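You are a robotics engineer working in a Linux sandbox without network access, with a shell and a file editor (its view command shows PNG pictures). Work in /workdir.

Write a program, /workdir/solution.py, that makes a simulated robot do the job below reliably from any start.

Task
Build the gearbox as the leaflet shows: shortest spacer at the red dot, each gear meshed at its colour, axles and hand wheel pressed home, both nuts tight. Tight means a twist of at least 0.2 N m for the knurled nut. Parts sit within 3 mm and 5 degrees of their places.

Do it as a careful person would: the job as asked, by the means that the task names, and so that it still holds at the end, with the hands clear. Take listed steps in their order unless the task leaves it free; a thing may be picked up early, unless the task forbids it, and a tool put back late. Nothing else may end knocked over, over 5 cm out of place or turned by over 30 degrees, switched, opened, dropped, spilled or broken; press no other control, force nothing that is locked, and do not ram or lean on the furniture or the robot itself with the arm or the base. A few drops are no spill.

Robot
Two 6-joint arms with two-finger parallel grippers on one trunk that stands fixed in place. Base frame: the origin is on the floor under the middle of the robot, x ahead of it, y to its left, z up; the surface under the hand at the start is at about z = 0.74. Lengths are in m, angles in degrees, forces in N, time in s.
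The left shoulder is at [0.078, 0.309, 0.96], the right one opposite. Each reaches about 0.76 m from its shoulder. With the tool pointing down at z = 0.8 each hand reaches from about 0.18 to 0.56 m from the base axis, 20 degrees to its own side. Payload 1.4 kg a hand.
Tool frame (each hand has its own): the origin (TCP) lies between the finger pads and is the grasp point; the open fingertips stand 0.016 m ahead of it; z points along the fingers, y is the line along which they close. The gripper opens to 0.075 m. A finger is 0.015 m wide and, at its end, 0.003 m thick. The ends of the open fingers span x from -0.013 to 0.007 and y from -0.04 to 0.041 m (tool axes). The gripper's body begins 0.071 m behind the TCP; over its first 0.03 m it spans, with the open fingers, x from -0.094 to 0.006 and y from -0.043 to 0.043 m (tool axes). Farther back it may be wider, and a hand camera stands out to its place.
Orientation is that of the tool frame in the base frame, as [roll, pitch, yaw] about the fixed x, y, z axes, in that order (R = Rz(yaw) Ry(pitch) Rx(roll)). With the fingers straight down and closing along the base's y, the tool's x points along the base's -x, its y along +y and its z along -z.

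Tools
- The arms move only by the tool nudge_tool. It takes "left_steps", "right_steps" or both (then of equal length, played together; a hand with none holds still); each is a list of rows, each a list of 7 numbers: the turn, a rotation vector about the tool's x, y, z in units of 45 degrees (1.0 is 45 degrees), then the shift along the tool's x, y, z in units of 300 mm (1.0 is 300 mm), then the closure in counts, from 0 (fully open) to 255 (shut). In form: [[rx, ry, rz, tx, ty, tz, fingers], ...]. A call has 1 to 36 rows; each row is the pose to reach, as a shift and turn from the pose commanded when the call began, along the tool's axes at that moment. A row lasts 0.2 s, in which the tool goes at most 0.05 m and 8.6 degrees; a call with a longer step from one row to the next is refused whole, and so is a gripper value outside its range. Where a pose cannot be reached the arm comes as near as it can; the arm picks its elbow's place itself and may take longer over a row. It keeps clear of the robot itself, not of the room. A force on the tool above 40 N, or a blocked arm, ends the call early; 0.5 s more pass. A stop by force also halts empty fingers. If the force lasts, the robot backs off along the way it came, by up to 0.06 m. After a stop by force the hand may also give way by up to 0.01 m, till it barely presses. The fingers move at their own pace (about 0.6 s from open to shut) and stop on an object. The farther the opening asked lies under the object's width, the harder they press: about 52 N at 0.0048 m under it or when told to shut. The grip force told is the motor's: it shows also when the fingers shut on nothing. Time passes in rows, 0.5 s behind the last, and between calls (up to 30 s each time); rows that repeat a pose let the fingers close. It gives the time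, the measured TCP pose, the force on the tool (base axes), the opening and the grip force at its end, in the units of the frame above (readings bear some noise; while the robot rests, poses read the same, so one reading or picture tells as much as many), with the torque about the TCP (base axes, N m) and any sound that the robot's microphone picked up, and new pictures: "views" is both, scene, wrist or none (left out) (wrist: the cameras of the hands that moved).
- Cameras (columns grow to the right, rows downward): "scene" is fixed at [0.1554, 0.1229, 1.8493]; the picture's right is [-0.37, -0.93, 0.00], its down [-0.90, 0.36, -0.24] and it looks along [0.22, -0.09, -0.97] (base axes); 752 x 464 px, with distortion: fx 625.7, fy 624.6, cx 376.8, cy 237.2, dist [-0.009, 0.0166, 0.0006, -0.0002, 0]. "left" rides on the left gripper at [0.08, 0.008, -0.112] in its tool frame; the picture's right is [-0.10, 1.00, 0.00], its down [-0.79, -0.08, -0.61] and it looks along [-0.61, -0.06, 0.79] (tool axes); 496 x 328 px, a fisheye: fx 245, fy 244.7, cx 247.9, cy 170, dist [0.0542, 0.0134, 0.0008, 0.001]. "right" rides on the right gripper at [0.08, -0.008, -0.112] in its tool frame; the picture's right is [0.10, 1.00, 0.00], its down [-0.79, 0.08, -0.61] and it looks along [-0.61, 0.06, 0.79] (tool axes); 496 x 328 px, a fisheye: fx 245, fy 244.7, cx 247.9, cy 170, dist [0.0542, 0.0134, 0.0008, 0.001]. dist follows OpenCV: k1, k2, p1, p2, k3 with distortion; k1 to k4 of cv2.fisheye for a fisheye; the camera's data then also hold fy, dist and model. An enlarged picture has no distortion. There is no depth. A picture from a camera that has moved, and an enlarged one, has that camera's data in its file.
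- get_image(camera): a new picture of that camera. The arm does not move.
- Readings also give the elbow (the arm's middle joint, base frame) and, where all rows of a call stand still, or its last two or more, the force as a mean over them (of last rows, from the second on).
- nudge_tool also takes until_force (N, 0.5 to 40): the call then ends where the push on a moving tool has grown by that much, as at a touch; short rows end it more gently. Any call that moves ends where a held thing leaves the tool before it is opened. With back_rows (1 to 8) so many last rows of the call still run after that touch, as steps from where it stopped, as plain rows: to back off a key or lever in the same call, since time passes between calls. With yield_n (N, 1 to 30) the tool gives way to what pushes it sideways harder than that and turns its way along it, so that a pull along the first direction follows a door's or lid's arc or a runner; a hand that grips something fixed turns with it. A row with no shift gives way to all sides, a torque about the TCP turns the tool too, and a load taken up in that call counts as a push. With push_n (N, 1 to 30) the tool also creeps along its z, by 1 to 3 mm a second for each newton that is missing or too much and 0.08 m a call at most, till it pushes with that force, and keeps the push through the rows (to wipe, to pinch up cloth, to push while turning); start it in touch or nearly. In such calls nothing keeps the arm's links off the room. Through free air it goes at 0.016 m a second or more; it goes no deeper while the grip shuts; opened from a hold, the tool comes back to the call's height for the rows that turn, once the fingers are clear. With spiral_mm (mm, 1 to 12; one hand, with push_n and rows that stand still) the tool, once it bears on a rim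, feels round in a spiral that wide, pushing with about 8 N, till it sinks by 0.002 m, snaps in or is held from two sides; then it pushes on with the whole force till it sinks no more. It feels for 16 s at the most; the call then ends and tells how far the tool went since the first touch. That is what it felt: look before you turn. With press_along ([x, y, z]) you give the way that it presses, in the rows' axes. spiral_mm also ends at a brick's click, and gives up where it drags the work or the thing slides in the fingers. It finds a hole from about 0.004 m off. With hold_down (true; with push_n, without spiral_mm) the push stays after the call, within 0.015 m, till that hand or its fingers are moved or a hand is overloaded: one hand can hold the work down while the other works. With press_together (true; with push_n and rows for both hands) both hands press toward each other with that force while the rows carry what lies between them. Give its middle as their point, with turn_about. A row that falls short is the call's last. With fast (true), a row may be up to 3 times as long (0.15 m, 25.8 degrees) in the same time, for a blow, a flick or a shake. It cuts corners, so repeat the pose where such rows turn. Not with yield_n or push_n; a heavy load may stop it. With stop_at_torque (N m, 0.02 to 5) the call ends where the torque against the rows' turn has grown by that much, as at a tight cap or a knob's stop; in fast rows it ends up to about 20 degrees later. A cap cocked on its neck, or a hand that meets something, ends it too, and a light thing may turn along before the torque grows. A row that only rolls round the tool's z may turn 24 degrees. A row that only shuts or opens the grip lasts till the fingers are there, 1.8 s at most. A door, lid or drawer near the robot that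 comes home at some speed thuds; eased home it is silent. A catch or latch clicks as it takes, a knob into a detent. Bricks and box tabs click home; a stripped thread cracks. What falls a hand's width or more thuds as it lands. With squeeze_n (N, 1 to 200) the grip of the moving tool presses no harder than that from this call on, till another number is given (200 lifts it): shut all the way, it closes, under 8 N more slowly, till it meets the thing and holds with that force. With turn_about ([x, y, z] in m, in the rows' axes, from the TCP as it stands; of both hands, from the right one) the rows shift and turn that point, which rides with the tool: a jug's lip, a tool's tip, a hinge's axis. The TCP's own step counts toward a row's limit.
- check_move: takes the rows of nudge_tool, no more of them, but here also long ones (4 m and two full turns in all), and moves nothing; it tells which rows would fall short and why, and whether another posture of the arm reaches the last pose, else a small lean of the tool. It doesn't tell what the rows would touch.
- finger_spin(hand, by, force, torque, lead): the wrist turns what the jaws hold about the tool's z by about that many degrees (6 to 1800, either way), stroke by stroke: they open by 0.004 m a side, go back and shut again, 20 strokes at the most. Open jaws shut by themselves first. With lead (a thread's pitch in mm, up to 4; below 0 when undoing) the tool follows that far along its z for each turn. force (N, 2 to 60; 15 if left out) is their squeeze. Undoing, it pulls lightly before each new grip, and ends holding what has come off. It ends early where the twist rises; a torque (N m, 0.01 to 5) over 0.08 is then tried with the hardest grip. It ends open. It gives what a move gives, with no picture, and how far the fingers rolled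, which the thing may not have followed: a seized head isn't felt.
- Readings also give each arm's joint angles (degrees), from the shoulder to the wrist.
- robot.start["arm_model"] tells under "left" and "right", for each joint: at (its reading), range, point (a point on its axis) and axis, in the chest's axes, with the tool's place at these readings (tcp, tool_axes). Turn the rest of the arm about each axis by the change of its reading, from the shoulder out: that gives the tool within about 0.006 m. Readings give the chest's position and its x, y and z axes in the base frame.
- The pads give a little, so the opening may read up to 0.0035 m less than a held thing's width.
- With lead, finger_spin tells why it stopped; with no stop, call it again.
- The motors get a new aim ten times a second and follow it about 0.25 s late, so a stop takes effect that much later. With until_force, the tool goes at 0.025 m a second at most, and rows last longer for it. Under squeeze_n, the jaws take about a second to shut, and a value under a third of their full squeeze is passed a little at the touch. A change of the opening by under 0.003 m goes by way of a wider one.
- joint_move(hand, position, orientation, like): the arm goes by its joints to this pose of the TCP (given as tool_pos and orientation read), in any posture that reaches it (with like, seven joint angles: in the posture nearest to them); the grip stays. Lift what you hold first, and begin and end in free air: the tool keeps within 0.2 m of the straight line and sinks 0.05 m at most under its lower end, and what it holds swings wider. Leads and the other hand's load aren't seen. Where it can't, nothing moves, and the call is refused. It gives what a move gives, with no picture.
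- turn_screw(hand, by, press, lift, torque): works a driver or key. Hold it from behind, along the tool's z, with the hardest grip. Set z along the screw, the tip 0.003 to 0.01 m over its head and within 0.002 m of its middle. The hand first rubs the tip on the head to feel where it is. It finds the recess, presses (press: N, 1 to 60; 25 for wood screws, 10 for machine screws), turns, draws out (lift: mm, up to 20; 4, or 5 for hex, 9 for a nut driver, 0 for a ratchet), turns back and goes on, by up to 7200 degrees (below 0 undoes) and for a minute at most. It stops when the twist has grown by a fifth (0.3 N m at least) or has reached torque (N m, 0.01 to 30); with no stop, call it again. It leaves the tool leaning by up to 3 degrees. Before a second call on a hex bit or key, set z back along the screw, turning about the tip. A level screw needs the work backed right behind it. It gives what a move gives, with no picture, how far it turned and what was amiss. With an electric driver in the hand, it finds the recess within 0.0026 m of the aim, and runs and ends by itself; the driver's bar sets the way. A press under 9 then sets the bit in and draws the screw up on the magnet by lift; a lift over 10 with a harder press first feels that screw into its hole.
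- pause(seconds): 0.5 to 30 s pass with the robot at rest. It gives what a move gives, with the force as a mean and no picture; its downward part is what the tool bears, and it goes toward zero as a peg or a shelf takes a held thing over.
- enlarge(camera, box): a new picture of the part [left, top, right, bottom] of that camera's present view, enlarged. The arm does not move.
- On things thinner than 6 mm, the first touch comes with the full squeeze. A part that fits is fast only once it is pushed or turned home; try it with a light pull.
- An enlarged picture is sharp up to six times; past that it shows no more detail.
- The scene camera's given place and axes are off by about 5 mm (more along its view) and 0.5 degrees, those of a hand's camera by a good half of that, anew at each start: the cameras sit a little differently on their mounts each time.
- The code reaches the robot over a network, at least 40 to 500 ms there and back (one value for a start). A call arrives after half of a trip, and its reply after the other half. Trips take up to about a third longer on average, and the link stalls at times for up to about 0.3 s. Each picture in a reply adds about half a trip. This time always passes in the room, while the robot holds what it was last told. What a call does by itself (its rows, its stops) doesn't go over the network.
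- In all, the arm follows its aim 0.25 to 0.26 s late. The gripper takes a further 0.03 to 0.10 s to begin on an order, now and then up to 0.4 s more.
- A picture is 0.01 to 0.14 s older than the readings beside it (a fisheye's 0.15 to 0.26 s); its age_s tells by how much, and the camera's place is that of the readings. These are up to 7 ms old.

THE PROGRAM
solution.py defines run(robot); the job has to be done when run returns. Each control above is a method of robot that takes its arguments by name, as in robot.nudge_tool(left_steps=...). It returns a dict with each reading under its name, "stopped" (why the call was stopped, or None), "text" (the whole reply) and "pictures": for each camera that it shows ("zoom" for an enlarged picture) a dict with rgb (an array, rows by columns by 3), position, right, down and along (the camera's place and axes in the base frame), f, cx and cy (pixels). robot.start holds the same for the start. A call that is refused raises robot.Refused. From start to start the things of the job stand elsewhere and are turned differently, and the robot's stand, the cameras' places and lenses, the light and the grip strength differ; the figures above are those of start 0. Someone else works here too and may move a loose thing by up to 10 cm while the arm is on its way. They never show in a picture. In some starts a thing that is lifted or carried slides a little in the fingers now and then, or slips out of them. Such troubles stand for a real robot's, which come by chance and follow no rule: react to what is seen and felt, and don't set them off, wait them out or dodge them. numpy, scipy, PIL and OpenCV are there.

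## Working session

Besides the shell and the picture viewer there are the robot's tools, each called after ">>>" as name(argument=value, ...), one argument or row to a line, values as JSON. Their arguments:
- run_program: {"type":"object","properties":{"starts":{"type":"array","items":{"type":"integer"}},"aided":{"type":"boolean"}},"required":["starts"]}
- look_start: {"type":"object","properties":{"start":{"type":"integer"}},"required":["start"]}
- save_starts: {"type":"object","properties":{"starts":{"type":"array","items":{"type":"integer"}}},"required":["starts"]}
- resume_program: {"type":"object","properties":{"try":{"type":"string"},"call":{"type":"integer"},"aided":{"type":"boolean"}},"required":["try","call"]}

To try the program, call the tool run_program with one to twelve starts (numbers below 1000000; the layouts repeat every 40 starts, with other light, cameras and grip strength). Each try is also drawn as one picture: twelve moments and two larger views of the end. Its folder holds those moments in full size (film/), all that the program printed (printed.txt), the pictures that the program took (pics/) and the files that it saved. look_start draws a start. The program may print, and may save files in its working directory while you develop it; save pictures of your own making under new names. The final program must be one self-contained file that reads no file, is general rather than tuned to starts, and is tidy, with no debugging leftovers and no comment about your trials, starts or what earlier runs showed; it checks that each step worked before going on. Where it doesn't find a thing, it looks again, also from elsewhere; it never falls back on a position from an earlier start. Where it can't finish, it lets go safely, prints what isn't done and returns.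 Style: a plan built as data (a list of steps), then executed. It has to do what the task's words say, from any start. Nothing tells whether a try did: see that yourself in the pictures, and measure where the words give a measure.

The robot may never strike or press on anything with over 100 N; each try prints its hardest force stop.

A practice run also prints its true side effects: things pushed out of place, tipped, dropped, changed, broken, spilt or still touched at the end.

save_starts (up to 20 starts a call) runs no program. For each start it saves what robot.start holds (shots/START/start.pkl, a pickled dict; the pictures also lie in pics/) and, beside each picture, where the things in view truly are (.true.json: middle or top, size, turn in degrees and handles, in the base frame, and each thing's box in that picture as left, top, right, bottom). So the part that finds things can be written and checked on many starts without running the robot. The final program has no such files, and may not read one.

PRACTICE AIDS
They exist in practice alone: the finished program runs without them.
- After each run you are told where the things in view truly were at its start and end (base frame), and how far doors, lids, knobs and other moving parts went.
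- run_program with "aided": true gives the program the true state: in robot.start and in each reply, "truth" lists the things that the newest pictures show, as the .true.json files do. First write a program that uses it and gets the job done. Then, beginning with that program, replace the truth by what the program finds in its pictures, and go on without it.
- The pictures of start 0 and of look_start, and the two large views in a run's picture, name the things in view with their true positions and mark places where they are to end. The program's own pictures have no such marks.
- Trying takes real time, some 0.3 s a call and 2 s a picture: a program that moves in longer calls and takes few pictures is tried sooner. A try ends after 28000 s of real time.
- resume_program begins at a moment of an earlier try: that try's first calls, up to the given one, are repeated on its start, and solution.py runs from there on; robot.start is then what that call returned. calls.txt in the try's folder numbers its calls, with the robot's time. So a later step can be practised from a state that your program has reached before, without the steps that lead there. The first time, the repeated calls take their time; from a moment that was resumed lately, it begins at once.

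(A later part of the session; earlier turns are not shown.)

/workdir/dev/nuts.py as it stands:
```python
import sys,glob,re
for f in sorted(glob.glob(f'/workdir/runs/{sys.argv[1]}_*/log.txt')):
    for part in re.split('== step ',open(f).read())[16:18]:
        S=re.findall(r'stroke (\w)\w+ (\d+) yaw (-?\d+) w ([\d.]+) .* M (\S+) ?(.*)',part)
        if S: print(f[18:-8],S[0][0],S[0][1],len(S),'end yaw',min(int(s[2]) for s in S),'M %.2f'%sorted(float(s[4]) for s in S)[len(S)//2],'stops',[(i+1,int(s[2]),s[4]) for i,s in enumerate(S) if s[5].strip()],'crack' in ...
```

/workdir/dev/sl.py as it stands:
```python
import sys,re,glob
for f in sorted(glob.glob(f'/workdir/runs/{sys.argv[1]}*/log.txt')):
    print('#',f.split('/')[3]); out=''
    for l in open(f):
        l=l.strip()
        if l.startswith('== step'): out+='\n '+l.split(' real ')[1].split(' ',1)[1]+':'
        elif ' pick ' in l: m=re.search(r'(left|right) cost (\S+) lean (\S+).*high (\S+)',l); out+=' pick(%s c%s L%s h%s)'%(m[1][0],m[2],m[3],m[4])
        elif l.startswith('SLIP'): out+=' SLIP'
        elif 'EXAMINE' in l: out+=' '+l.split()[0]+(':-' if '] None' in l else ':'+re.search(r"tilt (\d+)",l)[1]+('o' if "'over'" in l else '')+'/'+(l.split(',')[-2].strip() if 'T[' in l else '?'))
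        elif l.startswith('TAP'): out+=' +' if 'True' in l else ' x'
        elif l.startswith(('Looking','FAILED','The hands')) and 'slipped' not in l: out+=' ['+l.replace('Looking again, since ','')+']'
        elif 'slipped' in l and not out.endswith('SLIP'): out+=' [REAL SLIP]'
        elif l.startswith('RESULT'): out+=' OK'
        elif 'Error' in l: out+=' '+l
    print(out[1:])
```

>>> run_program(
  starts=[313,316,317,318,319,314,323,307,334,325,321,322],
  aided=true,
)

```text
start 313: the program ran to its end; ended at 1643 s after 853 calls; force stops 0; side effects: none; picture: runs/046_start313/film.png
truly, at the start (base frame, m): gearbox base middle [0.51, -0.016, 0.792], turned 164.0 degrees; shortest spacer middle [0.485, 0.201, 0.75], turned 82.0 degrees; red gearbox gear middle [0.446, -0.337, 0.755], turned -90.0 degrees; short spacer middle [0.476, 0.392, 0.752], turned -137.0 degrees; blue gearbox gear middle [0.521, -0.417, 0.755], turned -90.0 degrees; long spacer middle [0.561, 0.159, 0.762], turned 179.0 degrees; green gearbox gear middle [0.449, -0.142, 0.751], turned 69.0 degrees; longest spacer middle [0.549, 0.228, 0.768], turned 75.0 degrees; orange gearbox gear middle [0.521, -0.332, 0.761], turned -90.0 degrees; gearbox pillar middle [0.655, -0.504, 0.771], turned 129.0 degrees; gearbox pillar middle [0.379, -0.167, 0.771], turned -101.0 degrees; gearbox bridge middle [0.431, 0.221, 0.759], turned -88.0 degrees; steel axle middle [0.583, 0.305, 0.788], turned -88.0 degrees; steel axle middle [0.585, 0.25, 0.788], turned -88.0 degrees; steel axle middle [0.586, 0.195, 0.788], turned -88.0 degrees; steel axle middle [0.588, 0.14, 0.788], turned -88.0 degrees
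truly, at the end (base frame, m): gearbox base middle [0.51, -0.016, 0.792], turned 163.0 degrees; shortest spacer middle [0.567, -0.033, 0.768], turned 77.0 degrees; red gearbox gear middle [0.568, -0.034, 0.785], turned -5.0 degrees; short spacer middle [0.529, -0.022, 0.774], turned 125.0 degrees; blue gearbox gear middle [0.529, -0.022, 0.797], turned -72.0 degrees; long spacer middle [0.49, -0.01, 0.78], turned 119.0 degrees; green gearbox gear middle [0.491, -0.009, 0.809], turned 68.0 degrees; longest spacer middle [0.452, 0.002, 0.786], turned 23.0 degrees; orange gearbox gear middle [0.452, 0.002, 0.827], turned -52.0 degrees; gearbox pillar middle [0.613, -0.046, 0.793], turned -174.0 degrees; gearbox pillar middle [0.407, 0.016, 0.793], turned 28.0 degrees; gearbox bridge middle [0.509, -0.016, 0.827], turned 163.0 degrees; steel axle middle [0.568, -0.033, 0.79], turned -119.0 degrees; steel axle middle [0.491, -0.01, 0.79], turned -120.0 degrees; steel axle middle [0.529, -0.022, 0.79], turned -110.0 degrees; knurled nut middle [0.613, -0.047, 0.836], turned -106.0 degrees

start 316: the program ran to its end; ended at 1827 s after 972 calls; force stops 0; side effects: none; picture: runs/046_start316/film.png
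truly, at the start (base frame, m): gearbox base middle [0.545, -0.06, 0.792], turned -97.0 degrees; shortest spacer middle [0.521, 0.227, 0.75], turned 67.0 degrees; red gearbox gear middle [0.439, -0.306, 0.755], turned 25.0 degrees; short spacer middle [0.484, 0.361, 0.756], turned 151.0 degrees; blue gearbox gear middle [0.535, -0.428, 0.755], turned -21.0 degrees; long spacer middle [0.529, 0.095, 0.758], turned -20.0 degrees; green gearbox gear middle [0.425, -0.12, 0.751], turned -110.0 degrees; longest spacer middle [0.532, 0.294, 0.768], turned -34.0 degrees; orange gearbox gear middle [0.521, -0.332, 0.761], turned -90.0 degrees; gearbox pillar middle [0.722, -0.425, 0.771], turned -9.0 degrees; gearbox pillar middle [0.501, -0.251, 0.775], turned 91.0 degrees; gearbox bridge middle [0.416, 0.25, 0.759], turned -89.0 degrees; steel axle middle [0.569, 0.334, 0.788], turned -89.0 degrees; steel axle middle [0.57, 0.279, 0.788], turned -89.0 degrees; steel axle middle [0.571, 0.224, 0.788], turned -89.0 degrees; steel axle middle [0.572, 0.169, 0.788], turned -89.0 degrees
truly, at the end (base frame, m): gearbox base middle [0.54, -0.058, 0.792], turned -96.0 degrees; shortest spacer middle [0.545, 0.002, 0.768], turned 68.0 degrees; red gearbox gear middle [0.546, 0.002, 0.785], turned 37.0 degrees; short spacer middle [0.541, -0.038, 0.774], turned 132.0 degrees; blue gearbox gear middle [0.541, -0.038, 0.797], turned -13.0 degrees; long spacer middle [0.538, -0.078, 0.78], turned -34.0 degrees; green gearbox gear middle [0.538, -0.078, 0.809], turned -116.0 degrees; longest spacer middle [0.534, -0.118, 0.786], turned -72.0 degrees; orange gearbox gear middle [0.535, -0.117, 0.827], turned -73.0 degrees; gearbox pillar middle [0.529, -0.165, 0.793], turned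 72.0 degrees; gearbox pillar middle [0.551, 0.05, 0.793], turned 121.0 degrees; gearbox bridge middle [0.541, -0.058, 0.827], turned -96.0 degrees; steel axle middle [0.542, -0.038, 0.79], turned -118.0 degrees; steel axle middle [0.534, -0.118, 0.79], turned -118.0 degrees; steel axle middle [0.546, 0.002, 0.79], turned -108.0 degrees; steel axle middle [0.538, -0.078, 0.79], turned -98.0 degrees

start 317: the program ran to its end; ended at 1677 s after 789 calls; force stops 0; side effects: none; picture: runs/046_start317/film.png
truly, at the start (base frame, m): gearbox base middle [0.363, 0.038, 0.792], turned 175.0 degrees; shortest spacer middle [0.354, 0.322, 0.75], turned -91.0 degrees; red gearbox gear middle [0.296, -0.237, 0.755], turned -90.0 degrees; short spacer middle [0.395, 0.443, 0.756], turned -44.0 degrees; blue gearbox gear middle [0.371, -0.317, 0.755], turned -90.0 degrees; long spacer middle [0.437, 0.2, 0.758], turned 122.0 degrees; green gearbox gear middle [0.296, -0.157, 0.755], turned -90.0 degrees; longest spacer middle [0.349, 0.35, 0.768], turned -105.0 degrees; orange gearbox gear middle [0.371, -0.232, 0.761], turned -90.0 degrees; gearbox pillar middle [0.303, -0.394, 0.771], turned 95.0 degrees; gearbox pillar middle [0.474, -0.098, 0.771], turned -71.0 degrees; gearbox bridge middle [0.269, 0.353, 0.759], turned -91.0 degrees; steel axle middle [0.425, 0.431, 0.788], turned -91.0 degrees; steel axle middle [0.425, 0.376, 0.788], turned -91.0 degrees; steel axle middle [0.424, 0.321, 0.788], turned -91.0 degrees; steel axle middle [0.423, 0.266, 0.788], turned -91.0 degrees
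truly, at the end (base frame, m): gearbox base middle [0.363, 0.038, 0.792], turned 175.0 degrees; shortest spacer middle [0.423, 0.032, 0.768], turned -161.0 degrees; red gearbox gear middle [0.424, 0.032, 0.785], turned -105.0 degrees; short spacer middle [0.383, 0.036, 0.774], turned -95.0 degrees; blue gearbox gear middle [0.383, 0.036, 0.797], turned -79.0 degrees; long spacer middle [0.343, 0.04, 0.78], turned 101.0 degrees; green gearbox gear middle [0.343, 0.04, 0.809], turned -51.0 degrees; longest spacer middle [0.303, 0.043, 0.786], turned -173.0 degrees; orange gearbox gear middle [0.303, 0.043, 0.827], turned -50.0 degrees; gearbox pillar middle [0.256, 0.048, 0.793], turned -106.0 degrees; gearbox pillar middle [0.471, 0.028, 0.793], turned -65.0 degrees; gearbox bridge middle [0.363, 0.037, 0.827], turned 175.0 degrees; steel axle middle [0.424, 0.032, 0.79], turned -150.0 degrees; steel axle middle [0.383, 0.036, 0.79], turned -161.0 degrees; steel axle middle [0.343, 0.04, 0.79], turned -141.0 degrees; steel axle middle [0.303, 0.043, 0.79], turned -130.0 degrees

start 318: the program ran to its end; ended at 1659 s after 782 calls; force stops 0; side effects: none; picture: runs/046_start318/film.png
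truly, at the start (base frame, m): gearbox base middle [0.366, 0.182, 0.792], turned 179.0 degrees; shortest spacer middle [0.399, 0.361, 0.75], turned -1.0 degrees; red gearbox gear middle [0.296, -0.187, 0.755], turned -90.0 degrees; short spacer middle [0.35, 0.549, 0.752], turned 3.0 degrees; blue gearbox gear middle [0.371, -0.267, 0.755], turned -90.0 degrees; long spacer middle [0.421, 0.273, 0.762], turned -117.0 degrees; green gearbox gear middle [0.216, -0.062, 0.751], turned 40.0 degrees; longest spacer middle [0.381, 0.443, 0.768], turned 57.0 degrees; orange gearbox gear middle [0.388, -0.186, 0.761], turned 101.0 degrees; gearbox pillar middle [0.287, 0.023, 0.771], turned 102.0 degrees; gearbox pillar middle [0.377, -0.398, 0.771], turned 62.0 degrees; gearbox bridge middle [0.288, 0.382, 0.759], turned -88.0 degrees; steel axle middle [0.44, 0.467, 0.788], turned -88.0 degrees; steel axle middle [0.442, 0.412, 0.788], turned -88.0 degrees; steel axle middle [0.444, 0.357, 0.788], turned -88.0 degrees; steel axle middle [0.445, 0.302, 0.788], turned -88.0 degrees
truly, at the end (base frame, m): gearbox base middle [0.366, 0.181, 0.792], turned 179.0 degrees; shortest spacer middle [0.426, 0.18, 0.768], turned -70.0 degrees; red gearbox gear middle [0.427, 0.179, 0.785], turned -36.0 degrees; short spacer middle [0.386, 0.18, 0.774], turned -145.0 degrees; blue gearbox gear middle [0.386, 0.18, 0.797], turned -23.0 degrees; long spacer middle [0.346, 0.182, 0.78], turned -137.0 degrees; green gearbox gear middle [0.346, 0.182, 0.809], turned 57.0 degrees; longest spacer middle [0.306, 0.183, 0.786], turned -14.0 degrees; orange gearbox gear middle [0.306, 0.184, 0.827], turned 152.0 degrees; gearbox pillar middle [0.474, 0.178, 0.793], turned 133.0 degrees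; gearbox pillar middle [0.258, 0.184, 0.793], turned 112.0 degrees; gearbox bridge middle [0.366, 0.181, 0.827], turned 179.0 degrees; steel axle middle [0.427, 0.18, 0.79], turned -128.0 degrees; steel axle middle [0.306, 0.183, 0.79], turned -118.0 degrees; steel axle middle [0.346, 0.181, 0.79], turned -118.0 degrees; steel axle middle [0.386, 0.181, 0.79], turned -108.0 degrees

start 319: the program ran to its end; ended at 442 s after 252 calls; force stops 0; side effects: none; picture: runs/046_start319/film.png
truly, at the start (base frame, m): gearbox base middle [0.436, 0.058, 0.792], turned -88.0 degrees; shortest spacer middle [0.522, 0.285, 0.75], turned 101.0 degrees; red gearbox gear middle [0.366, -0.264, 0.755], turned -79.0 degrees; short spacer middle [0.473, 0.459, 0.757], turned -45.0 degrees; blue gearbox gear middle [0.452, -0.35, 0.755], turned -85.0 degrees; long spacer middle [0.52, 0.247, 0.762], turned -142.0 degrees; green gearbox gear middle [0.329, -0.07, 0.751], turned -166.0 degrees; longest spacer middle [0.432, 0.339, 0.768], turned -162.0 degrees; orange gearbox gear middle [0.444, -0.265, 0.761], turned -85.0 degrees; gearbox pillar middle [0.611, -0.285, 0.771], turned -62.0 degrees; gearbox pillar middle [0.653, -0.396, 0.771], turned -34.0 degrees; gearbox bridge middle [0.393, 0.336, 0.759], turned -90.0 degrees; steel axle middle [0.548, 0.416, 0.788], turned -90.0 degrees; steel axle middle [0.548, 0.361, 0.788], turned -90.0 degrees; steel axle middle [0.548, 0.306, 0.788], turned -90.0 degrees; steel axle middle [0.548, 0.251, 0.788], turned -90.0 degrees
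truly, at the end (base frame, m): gearbox base middle [0.436, 0.058, 0.792], turned -88.0 degrees; shortest spacer middle [0.434, 0.118, 0.768], turned -26.0 degrees; red gearbox gear middle [0.366, -0.264, 0.755], turned -79.0 degrees; short spacer middle [0.471, 0.46, 0.757], turned -45.0 degrees; blue gearbox gear middle [0.452, -0.35, 0.755], turned -85.0 degrees; long spacer middle [0.517, 0.248, 0.762], turned -142.0 degrees; green gearbox gear middle [0.329, -0.07, 0.751], turned -166.0 degrees; longest spacer middle [0.43, 0.34, 0.768], turned -162.0 degrees; orange gearbox gear middle [0.444, -0.265, 0.761], turned -85.0 degrees; gearbox pillar middle [0.611, -0.285, 0.771], turned -62.0 degrees; gearbox pillar middle [0.653, -0.396, 0.771], turned -34.0 degrees; gearbox bridge middle [0.391, 0.337, 0.759], turned -90.0 degrees; steel axle middle [0.439, -0.002, 0.79], turned -140.0 degrees; steel axle middle [0.433, 0.118, 0.79], turned -120.0 degrees; steel axle middle [0.437, 0.038, 0.79], turned -120.0 degrees; steel axle middle [0.436, 0.078, 0.79], turned -120.0 degrees

start 314: the program ran to its end; ended at 646 s after 344 calls; force stops 0; side effects: none; picture: runs/046_start314/film.png
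truly, at the start (base frame, m): gearbox base middle [0.462, -0.04, 0.792], turned -83.0 degrees; shortest spacer middle [0.338, 0.204, 0.75], turned -171.0 degrees; red gearbox gear middle [0.294, -0.318, 0.755], turned -87.0 degrees; short spacer middle [0.353, 0.312, 0.756], turned 123.0 degrees; blue gearbox gear middle [0.373, -0.395, 0.755], turned -87.0 degrees; long spacer middle [0.356, 0.084, 0.746], turned 143.0 degrees; green gearbox gear middle [0.295, -0.226, 0.755], turned -32.0 degrees; longest spacer middle [0.403, 0.281, 0.768], turned -8.0 degrees; orange gearbox gear middle [0.369, -0.31, 0.761], turned -87.0 degrees; gearbox pillar middle [0.26, -0.017, 0.771], turned 144.0 degrees; gearbox pillar middle [0.407, -0.477, 0.771], turned 50.0 degrees; gearbox bridge middle [0.301, 0.235, 0.759], turned -91.0 degrees; steel axle middle [0.458, 0.312, 0.788], turned -91.0 degrees; steel axle middle [0.456, 0.257, 0.788], turned -91.0 degrees; steel axle middle [0.455, 0.202, 0.788], turned -91.0 degrees; steel axle middle [0.454, 0.147, 0.788], turned -91.0 degrees
truly, at the end (base frame, m): gearbox base middle [0.462, -0.04, 0.792], turned -83.0 degrees; shortest spacer middle [0.454, 0.02, 0.768], turned 110.0 degrees; red gearbox gear middle [0.294, -0.318, 0.755], turned -87.0 degrees; short spacer middle [0.459, -0.02, 0.774], turned 51.0 degrees; blue gearbox gear middle [0.373, -0.395, 0.755], turned -87.0 degrees; long spacer middle [0.356, 0.084, 0.746], turned 143.0 degrees; green gearbox gear middle [0.295, -0.226, 0.755], turned -32.0 degrees; longest spacer middle [0.403, 0.281, 0.768], turned -8.0 degrees; orange gearbox gear middle [0.369, -0.31, 0.761], turned -87.0 degrees; gearbox pillar middle [0.26, -0.017, 0.771], turned 144.0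 degrees; gearbox pillar middle [0.407, -0.477, 0.771], turned 50.0 degrees; gearbox bridge middle [0.301, 0.235, 0.759], turned -91.0 degrees; steel axle middle [0.459, -0.02, 0.79], turned -151.0 degrees; steel axle middle [0.455, 0.02, 0.79], turned -131.0 degrees; steel axle middle [0.465, -0.061, 0.79], turned -152.0 degrees; steel axle middle [0.47, -0.1, 0.79], turned -71.0 degrees

start 323: the program ran to its end; ended at 1808 s after 793 calls; force stops 0; side effects: none; picture: runs/046_start323/film.png
truly, at the start (base frame, m): gearbox base middle [0.543, 0.043, 0.792], turned -91.0 degrees; shortest spacer middle [0.487, 0.302, 0.75], turned -123.0 degrees; red gearbox gear middle [0.409, -0.256, 0.755], turned -87.0 degrees; short spacer middle [0.532, 0.404, 0.756], turned -158.0 degrees; blue gearbox gear middle [0.52, -0.342, 0.755], turned -174.0 degrees; long spacer middle [0.575, 0.195, 0.758], turned 94.0 degrees; green gearbox gear middle [0.429, -0.046, 0.751], turned 112.0 degrees; longest spacer middle [0.508, 0.373, 0.768], turned -160.0 degrees; orange gearbox gear middle [0.519, -0.262, 0.761], turned 18.0 degrees; gearbox pillar middle [0.37, 0.054, 0.771], turned 106.0 degrees; gearbox pillar middle [0.559, -0.194, 0.775], turned -157.0 degrees; gearbox bridge middle [0.435, 0.359, 0.759], turned -87.0 degrees; steel axle middle [0.585, 0.448, 0.788], turned -87.0 degrees; steel axle middle [0.588, 0.393, 0.788], turned -87.0 degrees; steel axle middle [0.592, 0.338, 0.788], turned -87.0 degrees; steel axle middle [0.595, 0.283, 0.788], turned -87.0 degrees
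truly, at the end (base frame, m): gearbox base middle [0.537, 0.042, 0.792], turned -93.0 degrees; shortest spacer middle [0.54, 0.103, 0.768], turned -119.0 degrees; red gearbox gear middle [0.539, 0.103, 0.785], turned 85.0 degrees; short spacer middle [0.537, 0.063, 0.774], turned 142.0 degrees; blue gearbox gear middle [0.538, 0.063, 0.797], turned 154.0 degrees; long spacer middle [0.536, 0.022, 0.78], turned 131.0 degrees; green gearbox gear middle [0.536, 0.022, 0.809], turned 136.0 degrees; longest spacer middle [0.534, -0.019, 0.786], turned 159.0 degrees; orange gearbox gear middle [0.535, -0.018, 0.827], turned 17.0 degrees; gearbox pillar middle [0.542, 0.15, 0.793], turned 124.0 degrees; gearbox pillar middle [0.532, -0.065, 0.793], turned -108.0 degrees; gearbox bridge middle [0.537, 0.041, 0.827], turned -93.0 degrees; steel axle middle [0.534, -0.018, 0.79], turned -128.0 degrees; steel axle middle [0.538, 0.062, 0.79], turned -118.0 degrees; steel axle middle [0.54, 0.102, 0.79], turned -108.0 degrees; steel axle middle [0.536, 0.022, 0.79], turned -108.0 degrees

start 307: the program ran to its end; ended at 1750 s after 909 calls; force stops 0; side effects: none; picture: runs/046_start307/film.png
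truly, at the start (base frame, m): gearbox base middle [0.535, -0.027, 0.792], turned 15.0 degrees; shortest spacer middle [0.539, 0.231, 0.75], turned -98.0 degrees; red gearbox gear middle [0.446, -0.287, 0.755], turned -90.0 degrees; short spacer middle [0.534, 0.397, 0.756], turned -50.0 degrees; blue gearbox gear middle [0.507, -0.504, 0.751], turned -16.0 degrees; long spacer middle [0.512, 0.188, 0.762], turned -53.0 degrees; green gearbox gear middle [0.446, -0.207, 0.755], turned -90.0 degrees; longest spacer middle [0.479, 0.341, 0.768], turned -83.0 degrees; orange gearbox gear middle [0.521, -0.282, 0.761], turned -90.0 degrees; gearbox pillar middle [0.717, -0.297, 0.771], turned -24.0 degrees; gearbox pillar middle [0.416, -0.132, 0.771], turned -71.0 degrees; gearbox bridge middle [0.419, 0.289, 0.759], turned -88.0 degrees; steel axle middle [0.571, 0.374, 0.788], turned -88.0 degrees; steel axle middle [0.573, 0.319, 0.788], turned -88.0 degrees; steel axle middle [0.575, 0.264, 0.788], turned -88.0 degrees; steel axle middle [0.577, 0.209, 0.788], turned -88.0 degrees
truly, at the end (base frame, m): gearbox base middle [0.533, -0.019, 0.792], turned 20.0 degrees; red gearbox gear middle [0.476, -0.039, 0.785], turned -69.0 degrees; blue gearbox gear middle [0.514, -0.026, 0.797], turned 46.0 degrees; long spacer middle [0.552, -0.012, 0.78], turned -101.0 degrees; green gearbox gear middle [0.552, -0.013, 0.809], turned -71.0 degrees; longest spacer middle [0.591, 0.002, 0.786], turned -140.0 degrees; orange gearbox gear middle [0.591, 0.002, 0.827], turned -57.0 degrees; gearbox pillar middle [0.635, 0.017, 0.793], turned 11.0 degrees; gearbox pillar middle [0.431, -0.056, 0.793], turned -57.0 degrees; gearbox bridge middle [0.534, -0.019, 0.827],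 turned 20.0 degrees; steel axle middle [0.514, -0.026, 0.79], turned -143.0 degrees; steel axle middle [0.552, -0.012, 0.79], turned -139.0 degrees; steel axle middle [0.591, 0.002, 0.79], turned -142.0 degrees; steel axle middle [0.476, -0.04, 0.79], turned -123.0 degrees; knurled nut middle [0.432, -0.056, 0.836], turned -132.0 degrees; knurled nut middle [0.635, 0.018, 0.836], turned 93.0 degrees

start 334: the program ran to its end; ended at 1624 s after 872 calls; force stops 0; side effects: none; picture: runs/046_start334/film.png
truly, at the start (base frame, m): gearbox base middle [0.536, 0.056, 0.792], turned -15.0 degrees; shortest spacer middle [0.494, 0.341, 0.75], turned -30.0 degrees; red gearbox gear middle [0.464, -0.258, 0.755], turned -91.0 degrees; short spacer middle [0.508, 0.442, 0.756], turned 14.0 degrees; blue gearbox gear middle [0.537, -0.34, 0.755], turned -91.0 degrees; long spacer middle [0.567, 0.29, 0.762], turned -19.0 degrees; green gearbox gear middle [0.393, -0.078, 0.751], turned -96.0 degrees; longest spacer middle [0.571, 0.412, 0.768], turned -39.0 degrees; orange gearbox gear middle [0.539, -0.255, 0.761], turned -91.0 degrees; gearbox pillar middle [0.379, -0.353, 0.771], turned -28.0 degrees; gearbox pillar middle [0.449, -0.169, 0.775], turned -153.0 degrees; gearbox bridge middle [0.45, 0.346, 0.759], turned -88.0 degrees; steel axle middle [0.602, 0.431, 0.788], turned -88.0 degrees; steel axle middle [0.604, 0.376, 0.788], turned -88.0 degrees; steel axle middle [0.605, 0.321, 0.788], turned -88.0 degrees; steel axle middle [0.607, 0.266, 0.788], turned -88.0 degrees
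truly, at the end (base frame, m): gearbox base middle [0.538, 0.058, 0.792], turned -14.0 degrees; shortest spacer middle [0.479, 0.073, 0.768], turned -136.0 degrees; red gearbox gear middle [0.48, 0.073, 0.785], turned -43.0 degrees; short spacer middle [0.518, 0.063, 0.774], turned 5.0 degrees; blue gearbox gear middle [0.519, 0.063, 0.797], turned -3.0 degrees; long spacer middle [0.557, 0.053, 0.78], turned -40.0 degrees; green gearbox gear middle [0.557, 0.053, 0.809], turned -71.0 degrees; longest spacer middle [0.597, 0.043, 0.786], turned -59.0 degrees; orange gearbox gear middle [0.598, 0.043, 0.827], turned -53.0 degrees; gearbox pillar middle [0.642, 0.031, 0.793], turned -7.0 degrees; gearbox pillar middle [0.433, 0.084, 0.793], turned -124.0 degrees; gearbox bridge middle [0.539, 0.057, 0.827], turned -14.0 degrees; steel axle middle [0.597, 0.043, 0.79], turned -128.0 degrees; steel axle middle [0.557, 0.053, 0.79], turned -118.0 degrees; steel axle middle [0.518, 0.063, 0.79], turned -118.0 degrees; steel axle middle [0.479, 0.073, 0.79], turned -108.0 degrees

start 325: the program ran to its end; ended at 1754 s after 858 calls; force stops 0; side effects: none; picture: runs/046_start325/film.png
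truly, at the start (base frame, m): gearbox base middle [0.522, 0.154, 0.792], turned -2.0 degrees; shortest spacer middle [0.52, 0.346, 0.75], turned -91.0 degrees; red gearbox gear middle [0.446, -0.187, 0.755], turned -90.0 degrees; short spacer middle [0.551, 0.431, 0.756], turned 24.0 degrees; blue gearbox gear middle [0.47, -0.278, 0.755], turned 121.0 degrees; long spacer middle [0.502, 0.293, 0.762], turned -169.0 degrees; green gearbox gear middle [0.446, -0.107, 0.755], turned -90.0 degrees; longest spacer middle [0.551, 0.365, 0.768], turned 164.0 degrees; orange gearbox gear middle [0.521, -0.182, 0.761], turned -90.0 degrees; gearbox pillar middle [0.594, -0.135, 0.775], turned -141.0 degrees; gearbox pillar middle [0.708, -0.274, 0.771], turned -142.0 degrees; gearbox bridge middle [0.435, 0.378, 0.759], turned -91.0 degrees; steel axle middle [0.592, 0.455, 0.788], turned -91.0 degrees; steel axle middle [0.591, 0.4, 0.788], turned -91.0 degrees; steel axle middle [0.59, 0.345, 0.788], turned -91.0 degrees; steel axle middle [0.588, 0.29, 0.788], turned -91.0 degrees
truly, at the end (base frame, m): gearbox base middle [0.521, 0.159, 0.792], turned 1.0 degrees; red gearbox gear middle [0.461, 0.159, 0.785], turned -123.0 degrees; short spacer middle [0.501, 0.159, 0.774], turned 166.0 degrees; blue gearbox gear middle [0.502, 0.159, 0.797], turned -165.0 degrees; long spacer middle [0.541, 0.159, 0.78], turned -176.0 degrees; green gearbox gear middle [0.542, 0.16, 0.809], turned -45.0 degrees; longest spacer middle [0.582, 0.16, 0.786], turned 148.0 degrees; orange gearbox gear middle [0.583, 0.159, 0.827], turned -32.0 degrees; gearbox pillar middle [0.413, 0.158, 0.793], turned -109.0 degrees; gearbox pillar middle [0.63, 0.16, 0.793], turned -82.0 degrees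; gearbox bridge middle [0.522, 0.158, 0.827], turned 1.0 degrees; steel axle middle [0.542, 0.159, 0.79], turned -118.0 degrees; steel axle middle [0.501, 0.159, 0.79], turned -109.0 degrees; steel axle middle [0.461, 0.158, 0.79], turned -109.0 degrees; knurled nut middle [0.413, 0.158, 0.836], turned -107.0 degrees; knurled nut middle [0.629, 0.161, 0.836], turned 37.0 degrees

start 321: the program ran to its end; ended at 1649 s after 734 calls; force stops 0; side effects: none; picture: runs/046_start321/film.png
truly, at the start (base frame, m): gearbox base middle [0.428, 0.036, 0.792], turned 117.0 degrees; shortest spacer middle [0.394, 0.28, 0.75], turned 90.0 degrees; red gearbox gear middle [0.298, -0.289, 0.755], turned -88.0 degrees; short spacer middle [0.463, 0.49, 0.752], turned -158.0 degrees; blue gearbox gear middle [0.371, -0.317, 0.755], turned -90.0 degrees; long spacer middle [0.339, 0.238, 0.762], turned 135.0 degrees; green gearbox gear middle [0.296, -0.157, 0.755], turned -90.0 degrees; longest spacer middle [0.344, 0.357, 0.768], turned -10.0 degrees; orange gearbox gear middle [0.371, -0.232, 0.761], turned -90.0 degrees; gearbox pillar middle [0.457, -0.453, 0.771], turned 140.0 degrees; gearbox pillar middle [0.381, -0.413, 0.771], turned -153.0 degrees; gearbox bridge middle [0.294, 0.322, 0.759], turned -89.0 degrees; steel axle middle [0.448, 0.405, 0.788], turned -89.0 degrees; steel axle middle [0.449, 0.35, 0.788], turned -89.0 degrees; steel axle middle [0.45, 0.295, 0.788], turned -89.0 degrees; steel axle middle [0.451, 0.24, 0.788], turned -89.0 degrees
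truly, at the end (base frame, m): gearbox base middle [0.43, 0.036, 0.792], turned 116.0 degrees; shortest spacer middle [0.457, -0.018, 0.768], turned 50.0 degrees; red gearbox gear middle [0.457, -0.018, 0.785], turned -164.0 degrees; short spacer middle [0.439, 0.018, 0.774], turned -138.0 degrees; blue gearbox gear middle [0.438, 0.018, 0.797], turned -163.0 degrees; long spacer middle [0.421, 0.054, 0.78], turned 85.0 degrees; green gearbox gear middle [0.42, 0.054, 0.809], turned 5.0 degrees; longest spacer middle [0.403, 0.091, 0.786], turned -26.0 degrees; orange gearbox gear middle [0.404, 0.091, 0.827], turned -57.0 degrees; gearbox pillar middle [0.477, -0.062, 0.793], turned 87.0 degrees; gearbox pillar middle [0.382, 0.133, 0.793], turned -45.0 degrees; gearbox bridge middle [0.431, 0.036, 0.827], turned 116.0 degrees; steel axle middle [0.404, 0.091, 0.79], turned -140.0 degrees; steel axle middle [0.421, 0.054, 0.79], turned -140.0 degrees; steel axle middle [0.438, 0.018, 0.79], turned -130.0 degrees; steel axle middle [0.456, -0.018, 0.79], turned -120.0 degrees

start 322: the program ran to its end; ended at 1558 s after 737 calls; force stops 0; side effects: none; picture: runs/046_start322/film.png
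truly, at the start (base frame, m): gearbox base middle [0.4, 0.042, 0.792], turned 117.0 degrees; shortest spacer middle [0.429, 0.306, 0.75], turned -95.0 degrees; red gearbox gear middle [0.346, -0.237, 0.755], turned -90.0 degrees; short spacer middle [0.408, 0.452, 0.756], turned 141.0 degrees; blue gearbox gear middle [0.376, -0.403, 0.751], turned 171.0 degrees; long spacer middle [0.39, 0.277, 0.762], turned 30.0 degrees; green gearbox gear middle [0.346, -0.157, 0.755], turned -90.0 degrees; longest spacer middle [0.475, 0.356, 0.768], turned -10.0 degrees; orange gearbox gear middle [0.454, -0.298, 0.761], turned 51.0 degrees; gearbox pillar middle [0.293, -0.427, 0.771], turned 140.0 degrees; gearbox pillar middle [0.55, 0.024, 0.771], turned 122.0 degrees; gearbox bridge middle [0.347, 0.343, 0.759], turned -95.0 degrees; steel axle middle [0.508, 0.409, 0.788], turned -95.0 degrees; steel axle middle [0.503, 0.354, 0.788], turned -95.0 degrees; steel axle middle [0.498, 0.299, 0.788], turned -95.0 degrees; steel axle middle [0.493, 0.245, 0.788], turned -95.0 degrees
truly, at the end (base frame, m): gearbox base middle [0.401, 0.042, 0.792], turned 117.0 degrees; shortest spacer middle [0.428, -0.012, 0.768], turned -157.0 degrees; red gearbox gear middle [0.428, -0.012, 0.785], turned -167.0 degrees; short spacer middle [0.41, 0.024, 0.774], turned 158.0 degrees; blue gearbox gear middle [0.41, 0.024, 0.797], turned 135.0 degrees; long spacer middle [0.392, 0.06, 0.78], turned 69.0 degrees; green gearbox gear middle [0.392, 0.06, 0.809], turned -162.0 degrees; longest spacer middle [0.374, 0.096, 0.786], turned -31.0 degrees; orange gearbox gear middle [0.374, 0.097, 0.827], turned 120.0 degrees; gearbox pillar middle [0.449, -0.054, 0.793], turned 99.0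 degrees; gearbox pillar middle [0.352, 0.139, 0.793], turned 111.0 degrees; gearbox bridge middle [0.4, 0.042, 0.827], turned 117.0 degrees; steel axle middle [0.41, 0.024, 0.79], turned -146.0 degrees; steel axle middle [0.374, 0.096, 0.79], turned -155.0 degrees; steel axle middle [0.428, -0.012, 0.79], turned -136.0 degrees; steel axle middle [0.392, 0.06, 0.79], turned -125.0 degrees
```

```bash
cd /workdir && python3 dev/sl.py 046 2>&1 | cut -c1-260; python3 dev/nuts.py 046 | cut -c1-200; grep -v ' v[0-9]' runs/046_start319/log.txt | tail -6 | cut -c1-200
```

```text
# 046_start307
 axle: pick(l c0.2 L20 h0) + OK
 axle: pick(l c0.4 L30 h0) + OK
 axle: pick(l c0.6 L35 h0) + OK
 axle: pick(l c1.0 L45 h0) + OK
 12 mm spacer: pick(l c3.5 L25 h0) + OK
 24 mm spacer: pick(l c3.7 L30 h0) + OK
 36 mm spacer: pick(l c4.1 L40 h0) + OK
 48 mm spacer: pick(l c4.3 L45 h0) + OK
 red gear: pick(r c1.1 L20 h0) + OK
 blue gear: pick(r c1.3 L25 h0) + OK
 green gear: pick(r c1.7 L35 h0) + OK
 orange gear: pick(r c2.6 L45 h0) [the orange gear is not where it was.] pick(r c2.6 L45 h0) + OK
 pillar: pick(r c1.2 L10 h0) + OK
 pillar: pick(r c5.3 L55 h0) + OK
 bridge: pick(l c3.0 L40 h0) x x x x + OK
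 nut: pick(r c0.7 L10 h0) + OK
 nut: pick(r c3.0 L50 h0) + OK
 hand wheel: pick(r c1.8 L45 h0) + OK
# 046_start313
 axle: pick(l c0.8 L40 h0) + OK
 axle: pick(l c0.5 L30 h0) + OK
 axle: pick(l c0.2 L25 h0) + OK
 axle: pick(l c0.4 L30 h0) + OK
 12 mm spacer: pick(r c4.8 L50 h0) + OK
 24 mm spacer: pick(l c4.6 L50 h0) + + OK
 36 mm spacer: pick(l c3.8 L30 h0) + OK
 48 mm spacer: pick(l c3.3 L20 h0) + OK
 red gear: pick(r c2.3 L50 h0) + OK
 blue gear: pick(r c1.5 L30 h0) + OK
 green gear: pick(r c1.1 L20 h0) + OK
 orange gear: pick(r c1.4 L15 h0) + OK
 pillar: pick(r c2.6 L45 h0) + OK
 pillar: pick(r c1.4 L0 h0) + OK
 bridge: pick(l c2.5 L30 h0) + OK
 nut: pick(r c1.9 L40 h0) + OK
 nut: pick(r c1.7 L35 h0) + OK
 hand wheel: pick(r c0.6 L15 h0) + OK
# 046_start314
 axle: pick(l c0.0 L20 h0) + OK
 axle: pick(l c0.0 L20 h0) + OK
 axle: pick(l c0.2 L25 h0) + OK
 axle: pick(l c0.6 L35 h0) + OK
 12 mm spacer: pick(l c3.2 L10 h0) + OK
 24 mm spacer: pick(l c3.3 L20 h0) + OK
 36 mm spacer: [no 36 mm spacer is to be seen.] [no 36 mm spacer is to be seen.] c341:90/90
# 046_start316
 axle: pick(l c0.6 L35 h0) + OK
 axle: pick(l c0.8 L35 h0) + OK
 axle: pick(l c1.0 L40 h0) + OK
 axle: pick(l c1.2 L50 h0) + OK
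 12 mm spacer: pick(l c4.1 L40 h0) + OK
 24 mm spacer: pick(l c4.3 L45 h0) + OK
 36 mm spacer: pick(r c4.1 L40 h0) + OK
 48 mm spacer: pick(l c4.5 L50 h0) + OK
 red gear: pick(r c2.1 L45 h0) + OK
 blue gear: pick(r c1.5 L30 h0) + OK
 green gear: pick(r c1.3 L25 h0) + OK
 orange gear: pick(r c1.6 L20 h0) + OK
 pillar: pick(r c2.6 L45 h0) + OK
 pillar: pick(r c3.1 L55 h0) + OK
 bridge: pick(l c1.7 L5 h7) pick(r c2.8 L40 h7) + OK
 nut: pick(r c1.9 L40 h0) + OK
 nut: pick(r c1.0 L0 h0) x x + OK
 hand wheel: pick(r c0.8 L20 h0) x + OK
# 046_start317
 axle: pick(l c0.0 L20 h0) + OK
 axle: pick(l c0.0 L20 h0) + OK
 axle: pick(l c0.0 L20 h0) + OK
 axle: pick(l c0.0 L20 h0) + OK
 12 mm spacer: pick(l c3.3 L-20 h0) pick(l c3.2 L0 h0) + OK
 24 mm spacer: pick(l c3.0 L5 h0) + OK
 36 mm spacer: pick(l c2.5 L0 h0) + OK
 48 mm spacer: pick(l c2.5 L0 h0) + OK
 red gear: pick(r c0.9 L15 h0) + OK
 blue gear: pick(r c0.7 L10 h0) + OK
 green gear: pick(r c0.3 L0 h0) + OK
 orange gear: pick(r c0.8 L0 h0) + OK
 pillar: pick(r c1.8 L25 h0) + OK
 pillar: pick(r c0.9 L0 h0) + OK
 bridge: pick(l c1.1 L10 h0) + OK
 nut: pick(r c1.4 L25 h0) + OK
 nut: pick(r c2.1 L40 h0) x x + OK
 hand wheel: pick(r c1.3 L-30 h0) pick(l c0.0 L0 h0) + OK
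# 046_start318
 axle: pick(l c0.0 L20 h0) + OK
 axle: pick(l c0.0 L20 h0) + OK
 axle: pick(l c0.0 L20 h0) + OK
 axle: pick(l c0.0 L20 h0) + OK
 12 mm spacer: pick(l c2.8 L5 h0) + OK
 24 mm spacer: pick(l c2.7 L0 h0) + OK
 36 mm spacer: pick(l c2.5 L0 h0) + OK
 48 mm spacer: pick(l c2.5 L0 h0) + OK
 red gear: pick(l c1.2 L20 h0) + OK
 blue gear: pick(r c1.9 L40 h0) + OK
 green gear: pick(l c0.3 L0 h0) + OK
 orange gear: pick(r c1.8 L25 h0) + OK
 pillar: pick(l c1.1 L5 h0) + OK
 pillar: pick(r c2.7 L30 h0) + OK
 bridge: pick(l c0.8 L5 h0) + OK
 nut: pick(l c0.3 L0 h0) + OK
 nut: pick(r c1.5 L20 h0) + OK
 hand wheel: pick(r c0.8 L-20 h0) pick(r c1.1 L25 h0) x + OK
# 046_start319
 axle: pick(l c0.0 L20 h0) + OK
 axle: pick(l c0.0 L20 h0) + OK
 axle: pick(l c0.0 L20 h0) + OK
 axle: pick(l c0.0 L20 h0) + OK
 12 mm spacer: pick(l c3.3 L10 h0) + OK
 24 mm spacer: pick(l c2.7 L5 h0)
# 046_start321
 axle: pick(l c0.0 L20 h0) + OK
 axle: pick(l c0.0 L20 h0) + OK
 axle: pick(l c0.0 L20 h0) + OK
 axle: pick(l c0.0 L20 h0) + OK
 12 mm spacer: pick(l c3.3 L20 h0) + OK
 24 mm spacer: pick(l c2.7 L0 h0) + OK
 36 mm spacer: pick(l c2.5 L0 h0) + OK
 48 mm spacer: pick(l c2.5 L0 h0) + OK
 red gear: pick(r c0.6 L0 h0) + OK
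 blue gear: pick(r c0.8 L0 h0) + OK
 green gear: pick(l c0.8 L0 h0) + OK
 orange gear: pick(r c1.6 L20 h0) + OK
 pillar: pick(r c1.4 L0 h0) + OK
 pillar: pick(r c2.7 L30 h0) + OK
 bridge: pick(l c1.1 L10 h0) + OK
 nut: pick(r c0.5 L0 h0) + OK
 nut: pick(r c1.3 L25 h0) + OK
 hand wheel: pick(r c0.9 L20 h0) + OK
# 046_start322
 axle: pick(l c0.0 L20 h0) + OK
 axle: pick(l c0.0 L20 h0) + OK
 axle: pick(l c0.0 L20 h0) + OK
 axle: pick(l c0.0 L20 h0) + OK
 12 mm spacer: pick(l c5.8 L20 h0) + OK
 24 mm spacer: pick(l c2.9 L0 h0) + OK
 36 mm spacer: pick(l c2.6 L0 h0) + OK
 48 mm spacer: pick(l c2.5 L0 h0) + OK
 red gear: pick(r c0.5 L0 h0) + OK
 blue gear: pick(r c0.5 L0 h0) + OK
 green gear: pick(r c0.7 L0 h0) + OK
 orange gear: pick(r c1.6 L20 h0) + OK
 pillar: pick(r c1.3 L0 h0) + OK
 pillar: pick(l c2.0 L30 h0) + OK
 bridge: pick(l c0.9 L5 h0) x + OK
 nut: pick(r c0.4 L0 h0) + OK
 nut: pick(r c1.5 L25 h0) + OK
 hand wheel: pick(r c0.8 L20 h0) + OK
# 046_start323
 axle: pick(l c0.0 L20 h0) + OK
 axle: pick(l c0.2 L25 h0) + OK
 axle: pick(l c0.3 L25 h0) x + OK
 axle: pick(l c0.5 L30 h0) + OK
 12 mm spacer: pick(l c3.3 L20 h0) + OK
 24 mm spacer: pick(l c3.8 L25 h0) + OK
 36 mm spacer: pick(l c4.0 L30 h0) + OK
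 48 mm spacer: pick(l c4.1 L40 h0) + OK
 red gear: pick(l c2.3 L50 h0) + OK
 blue gear: pick(r c2.1 L45 h0) + OK
 green gear: pick(l c1.5 L30 h0) + OK
 orange gear: pick(r c2.1 L30 h0) + OK
 pillar: pick(l c1.6 L20 h0) + OK
 pillar: pick(r c2.2 L35 h0) + OK
 bridge: pick(l c3.2 L40 h0) x + OK
 nut: pick(l c2.2 L45 h0) + OK
 nut: pick(r c2.1 L45 h0) x + OK
 hand wheel: pick(r c1.4 L25 h0) x + OK
# 046_start325
 axle: pick(l c0.0 L20 h0) + OK
 axle: pick(l c0.1 L20 h0) + OK
 axle: pick(l c0.2 L25 h0) + OK
 axle: pick(l c0.2 L25 h0) x + OK
 12 mm spacer: pick(l c5.6 L15 h0) + OK
 24 mm spacer: pick(l c3.0 L0 h0) + OK
 36 mm spacer: pick(l c3.3 L20 h0) + OK
 48 mm spacer: pick(l c3.7 L30 h0) + OK
 red gear: pick(l c2.0 L40 h0) + OK
 blue gear: pick(r c2.5 L55 h0) + OK
 green gear: pick(l c1.3 L25 h0) + OK
 orange gear: pick(l c3.0 L55 h0) + OK
 pillar: pick(r c2.4 L35 h0) + OK
 pillar: pick(r c2.0 L50 h0) pick(l c3.1 L40 h0) + OK
 bridge: pick(l c1.4 L10 h0) x + OK
 nut: pick(r c2.3 L50 h0) [the nut is not where it was.] pick(r c1.7 L35 h0) + OK
 nut: pick(r c3.6 L50 h5) pick(l c1.7 L35 h0) + OK
 hand wheel: pick(l c1.2 L30 h0) + OK
# 046_start334
 axle: pick(l c0.2 L25 h0) + OK
 axle: pick(l c0.2 L25 h0) + OK
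 axle: pick(l c0.2 L25 h0) + OK
 axle: pick(l c0.9 L35 h0) + OK
 12 mm spacer: pick(l c3.3 L0 h0) + OK
 24 mm spacer: pick(l c3.3 L20 h0) + OK
 36 mm spacer: pick(l c3.8 L25 h0) + OK
 48 mm spacer: pick(l c4.2 L35 h0) + OK
 red gear: pick(r c1.9 L40 h0) + OK
 blue gear: pick(r c1.9 L40 h0) + OK
 green gear: pick(l c1.5 L30 h0) + OK
 orange gear: pick(r c2.6 L45 h0) + OK
 pillar: pick(r c1.9 L25 h0) + OK
 pillar: pick(r c5.2 L55 h0) + OK
 bridge: pick(l c1.8 L20 h0) + OK
 nut: pick(r c1.3 L25 h0) + OK
 nut: pick(l c2.1 L45 h0) + OK
 hand wheel: pick(r c1.9 L45 h0) x x + OK
start307 r 15 15 end yaw -80 M 0.01 stops [(14, -33, '-0.05'), (15, 77, '-0.13')] False
start307 l 50 36 end yaw -32 M 0.04 stops [(35, -5, '-0.11'), (36, 29, '-0.17')] False
start313 r 50 25 end yaw -47 M 0.05 stops [(24, 21, '-0.1'), (25, 45, '-0.28')] False
start313 l 15 15 end yaw -80 M 0.03 stops [(14, -29, '-0.1'), (15, 75, '-0.16')] False
start316 l 50 19 end yaw -63 M 0.05 stops [(18, 10, '-0.13'), (19, 60, '-0.14')] False
start316 l 60 41 end yaw -28 M 0.05 stops [(40, -23, '-0.03'), (41, 26, '-0.23')] False
start317 l 15 15 end yaw -80 M 0.03 stops [(14, -31, '-0.09'), (15, 77, '-0.19')] False
start317 l 15 15 end yaw -80 M 0.03 stops [(14, -33, '-0.1'), (15, 77, '-0.17')] False
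start318 l 15 15 end yaw -80 M 0.05 stops [(14, -32, '-0.11'), (15, 75, '-0.15')] False
start318 l 15 15 end yaw -80 M 0.02 stops [(14, -49, '-0.07'), (15, 77, '-0.12')] False
start321 r 15 15 end yaw -80 M 0.04 stops [(14, -32, '-0.1'), (15, 77, '-0.17')] False
start321 l 15 15 end yaw -80 M 0.04 stops [(14, -32, '-0.05'), (15, 77, '-0.24')] False
start322 r 15 15 end yaw -80 M 0.03 stops [(14, -30, '-0.09'), (15, 76, '-0.19')] False
start322 l 15 15 end yaw -80 M 0.02 stops [(14, -38, '-0.14'), (15, 77, '-0.24')] False
start323 l 30 15 end yaw -80 M 0.03 stops [(14, -39, '-0.16'), (15, 78, '-0.21')] False
start323 r 50 17 end yaw -72 M 0.03 stops [(16, 43, '-0.1'), (17, 68, '-0.16')] False
start325 l 15 15 end yaw -80 M 0.04 stops [(14, -33, '-0.08'), (15, 77, '-0.18')] False
start325 l 50 21 end yaw -55 M 0.04 stops [(20, -9, '-0.13'), (21, 54, '-0.34')] False
start334 l 15 15 end yaw -80 M 0.04 stops [(14, -39, '-0.07'), (15, 77, '-0.16')] False
start334 l 50 36 end yaw -31 M 0.05 stops [(35, -28, '-0.05'), (36, 28, '-0.32')] False
  c232 go [-0.3] off [0.5 0.6 -0.5] F [-2.7 0.2 2.1] 
 RESULT T[434, 118, 762, 774, 0, -26.0] base T[436, 58, 740, 844, 0, -88.0]
== step 5 call 237 t 409.5 real 752 24 mm spacer
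 c238 pick 24 mm spacer [470.5 461.5] left cost 2.7 lean 5 yaws 20 350 drop 0 high 0
Stopped, since the 24 mm spacer is wedged on the rim of its tray. Not done: 24 mm spacer, 36 mm spacer, 48 mm spacer, red gear, blue gear, green gear, orange gear, pillar, pillar, bridge, nut, nut, ha
END 252 797
```

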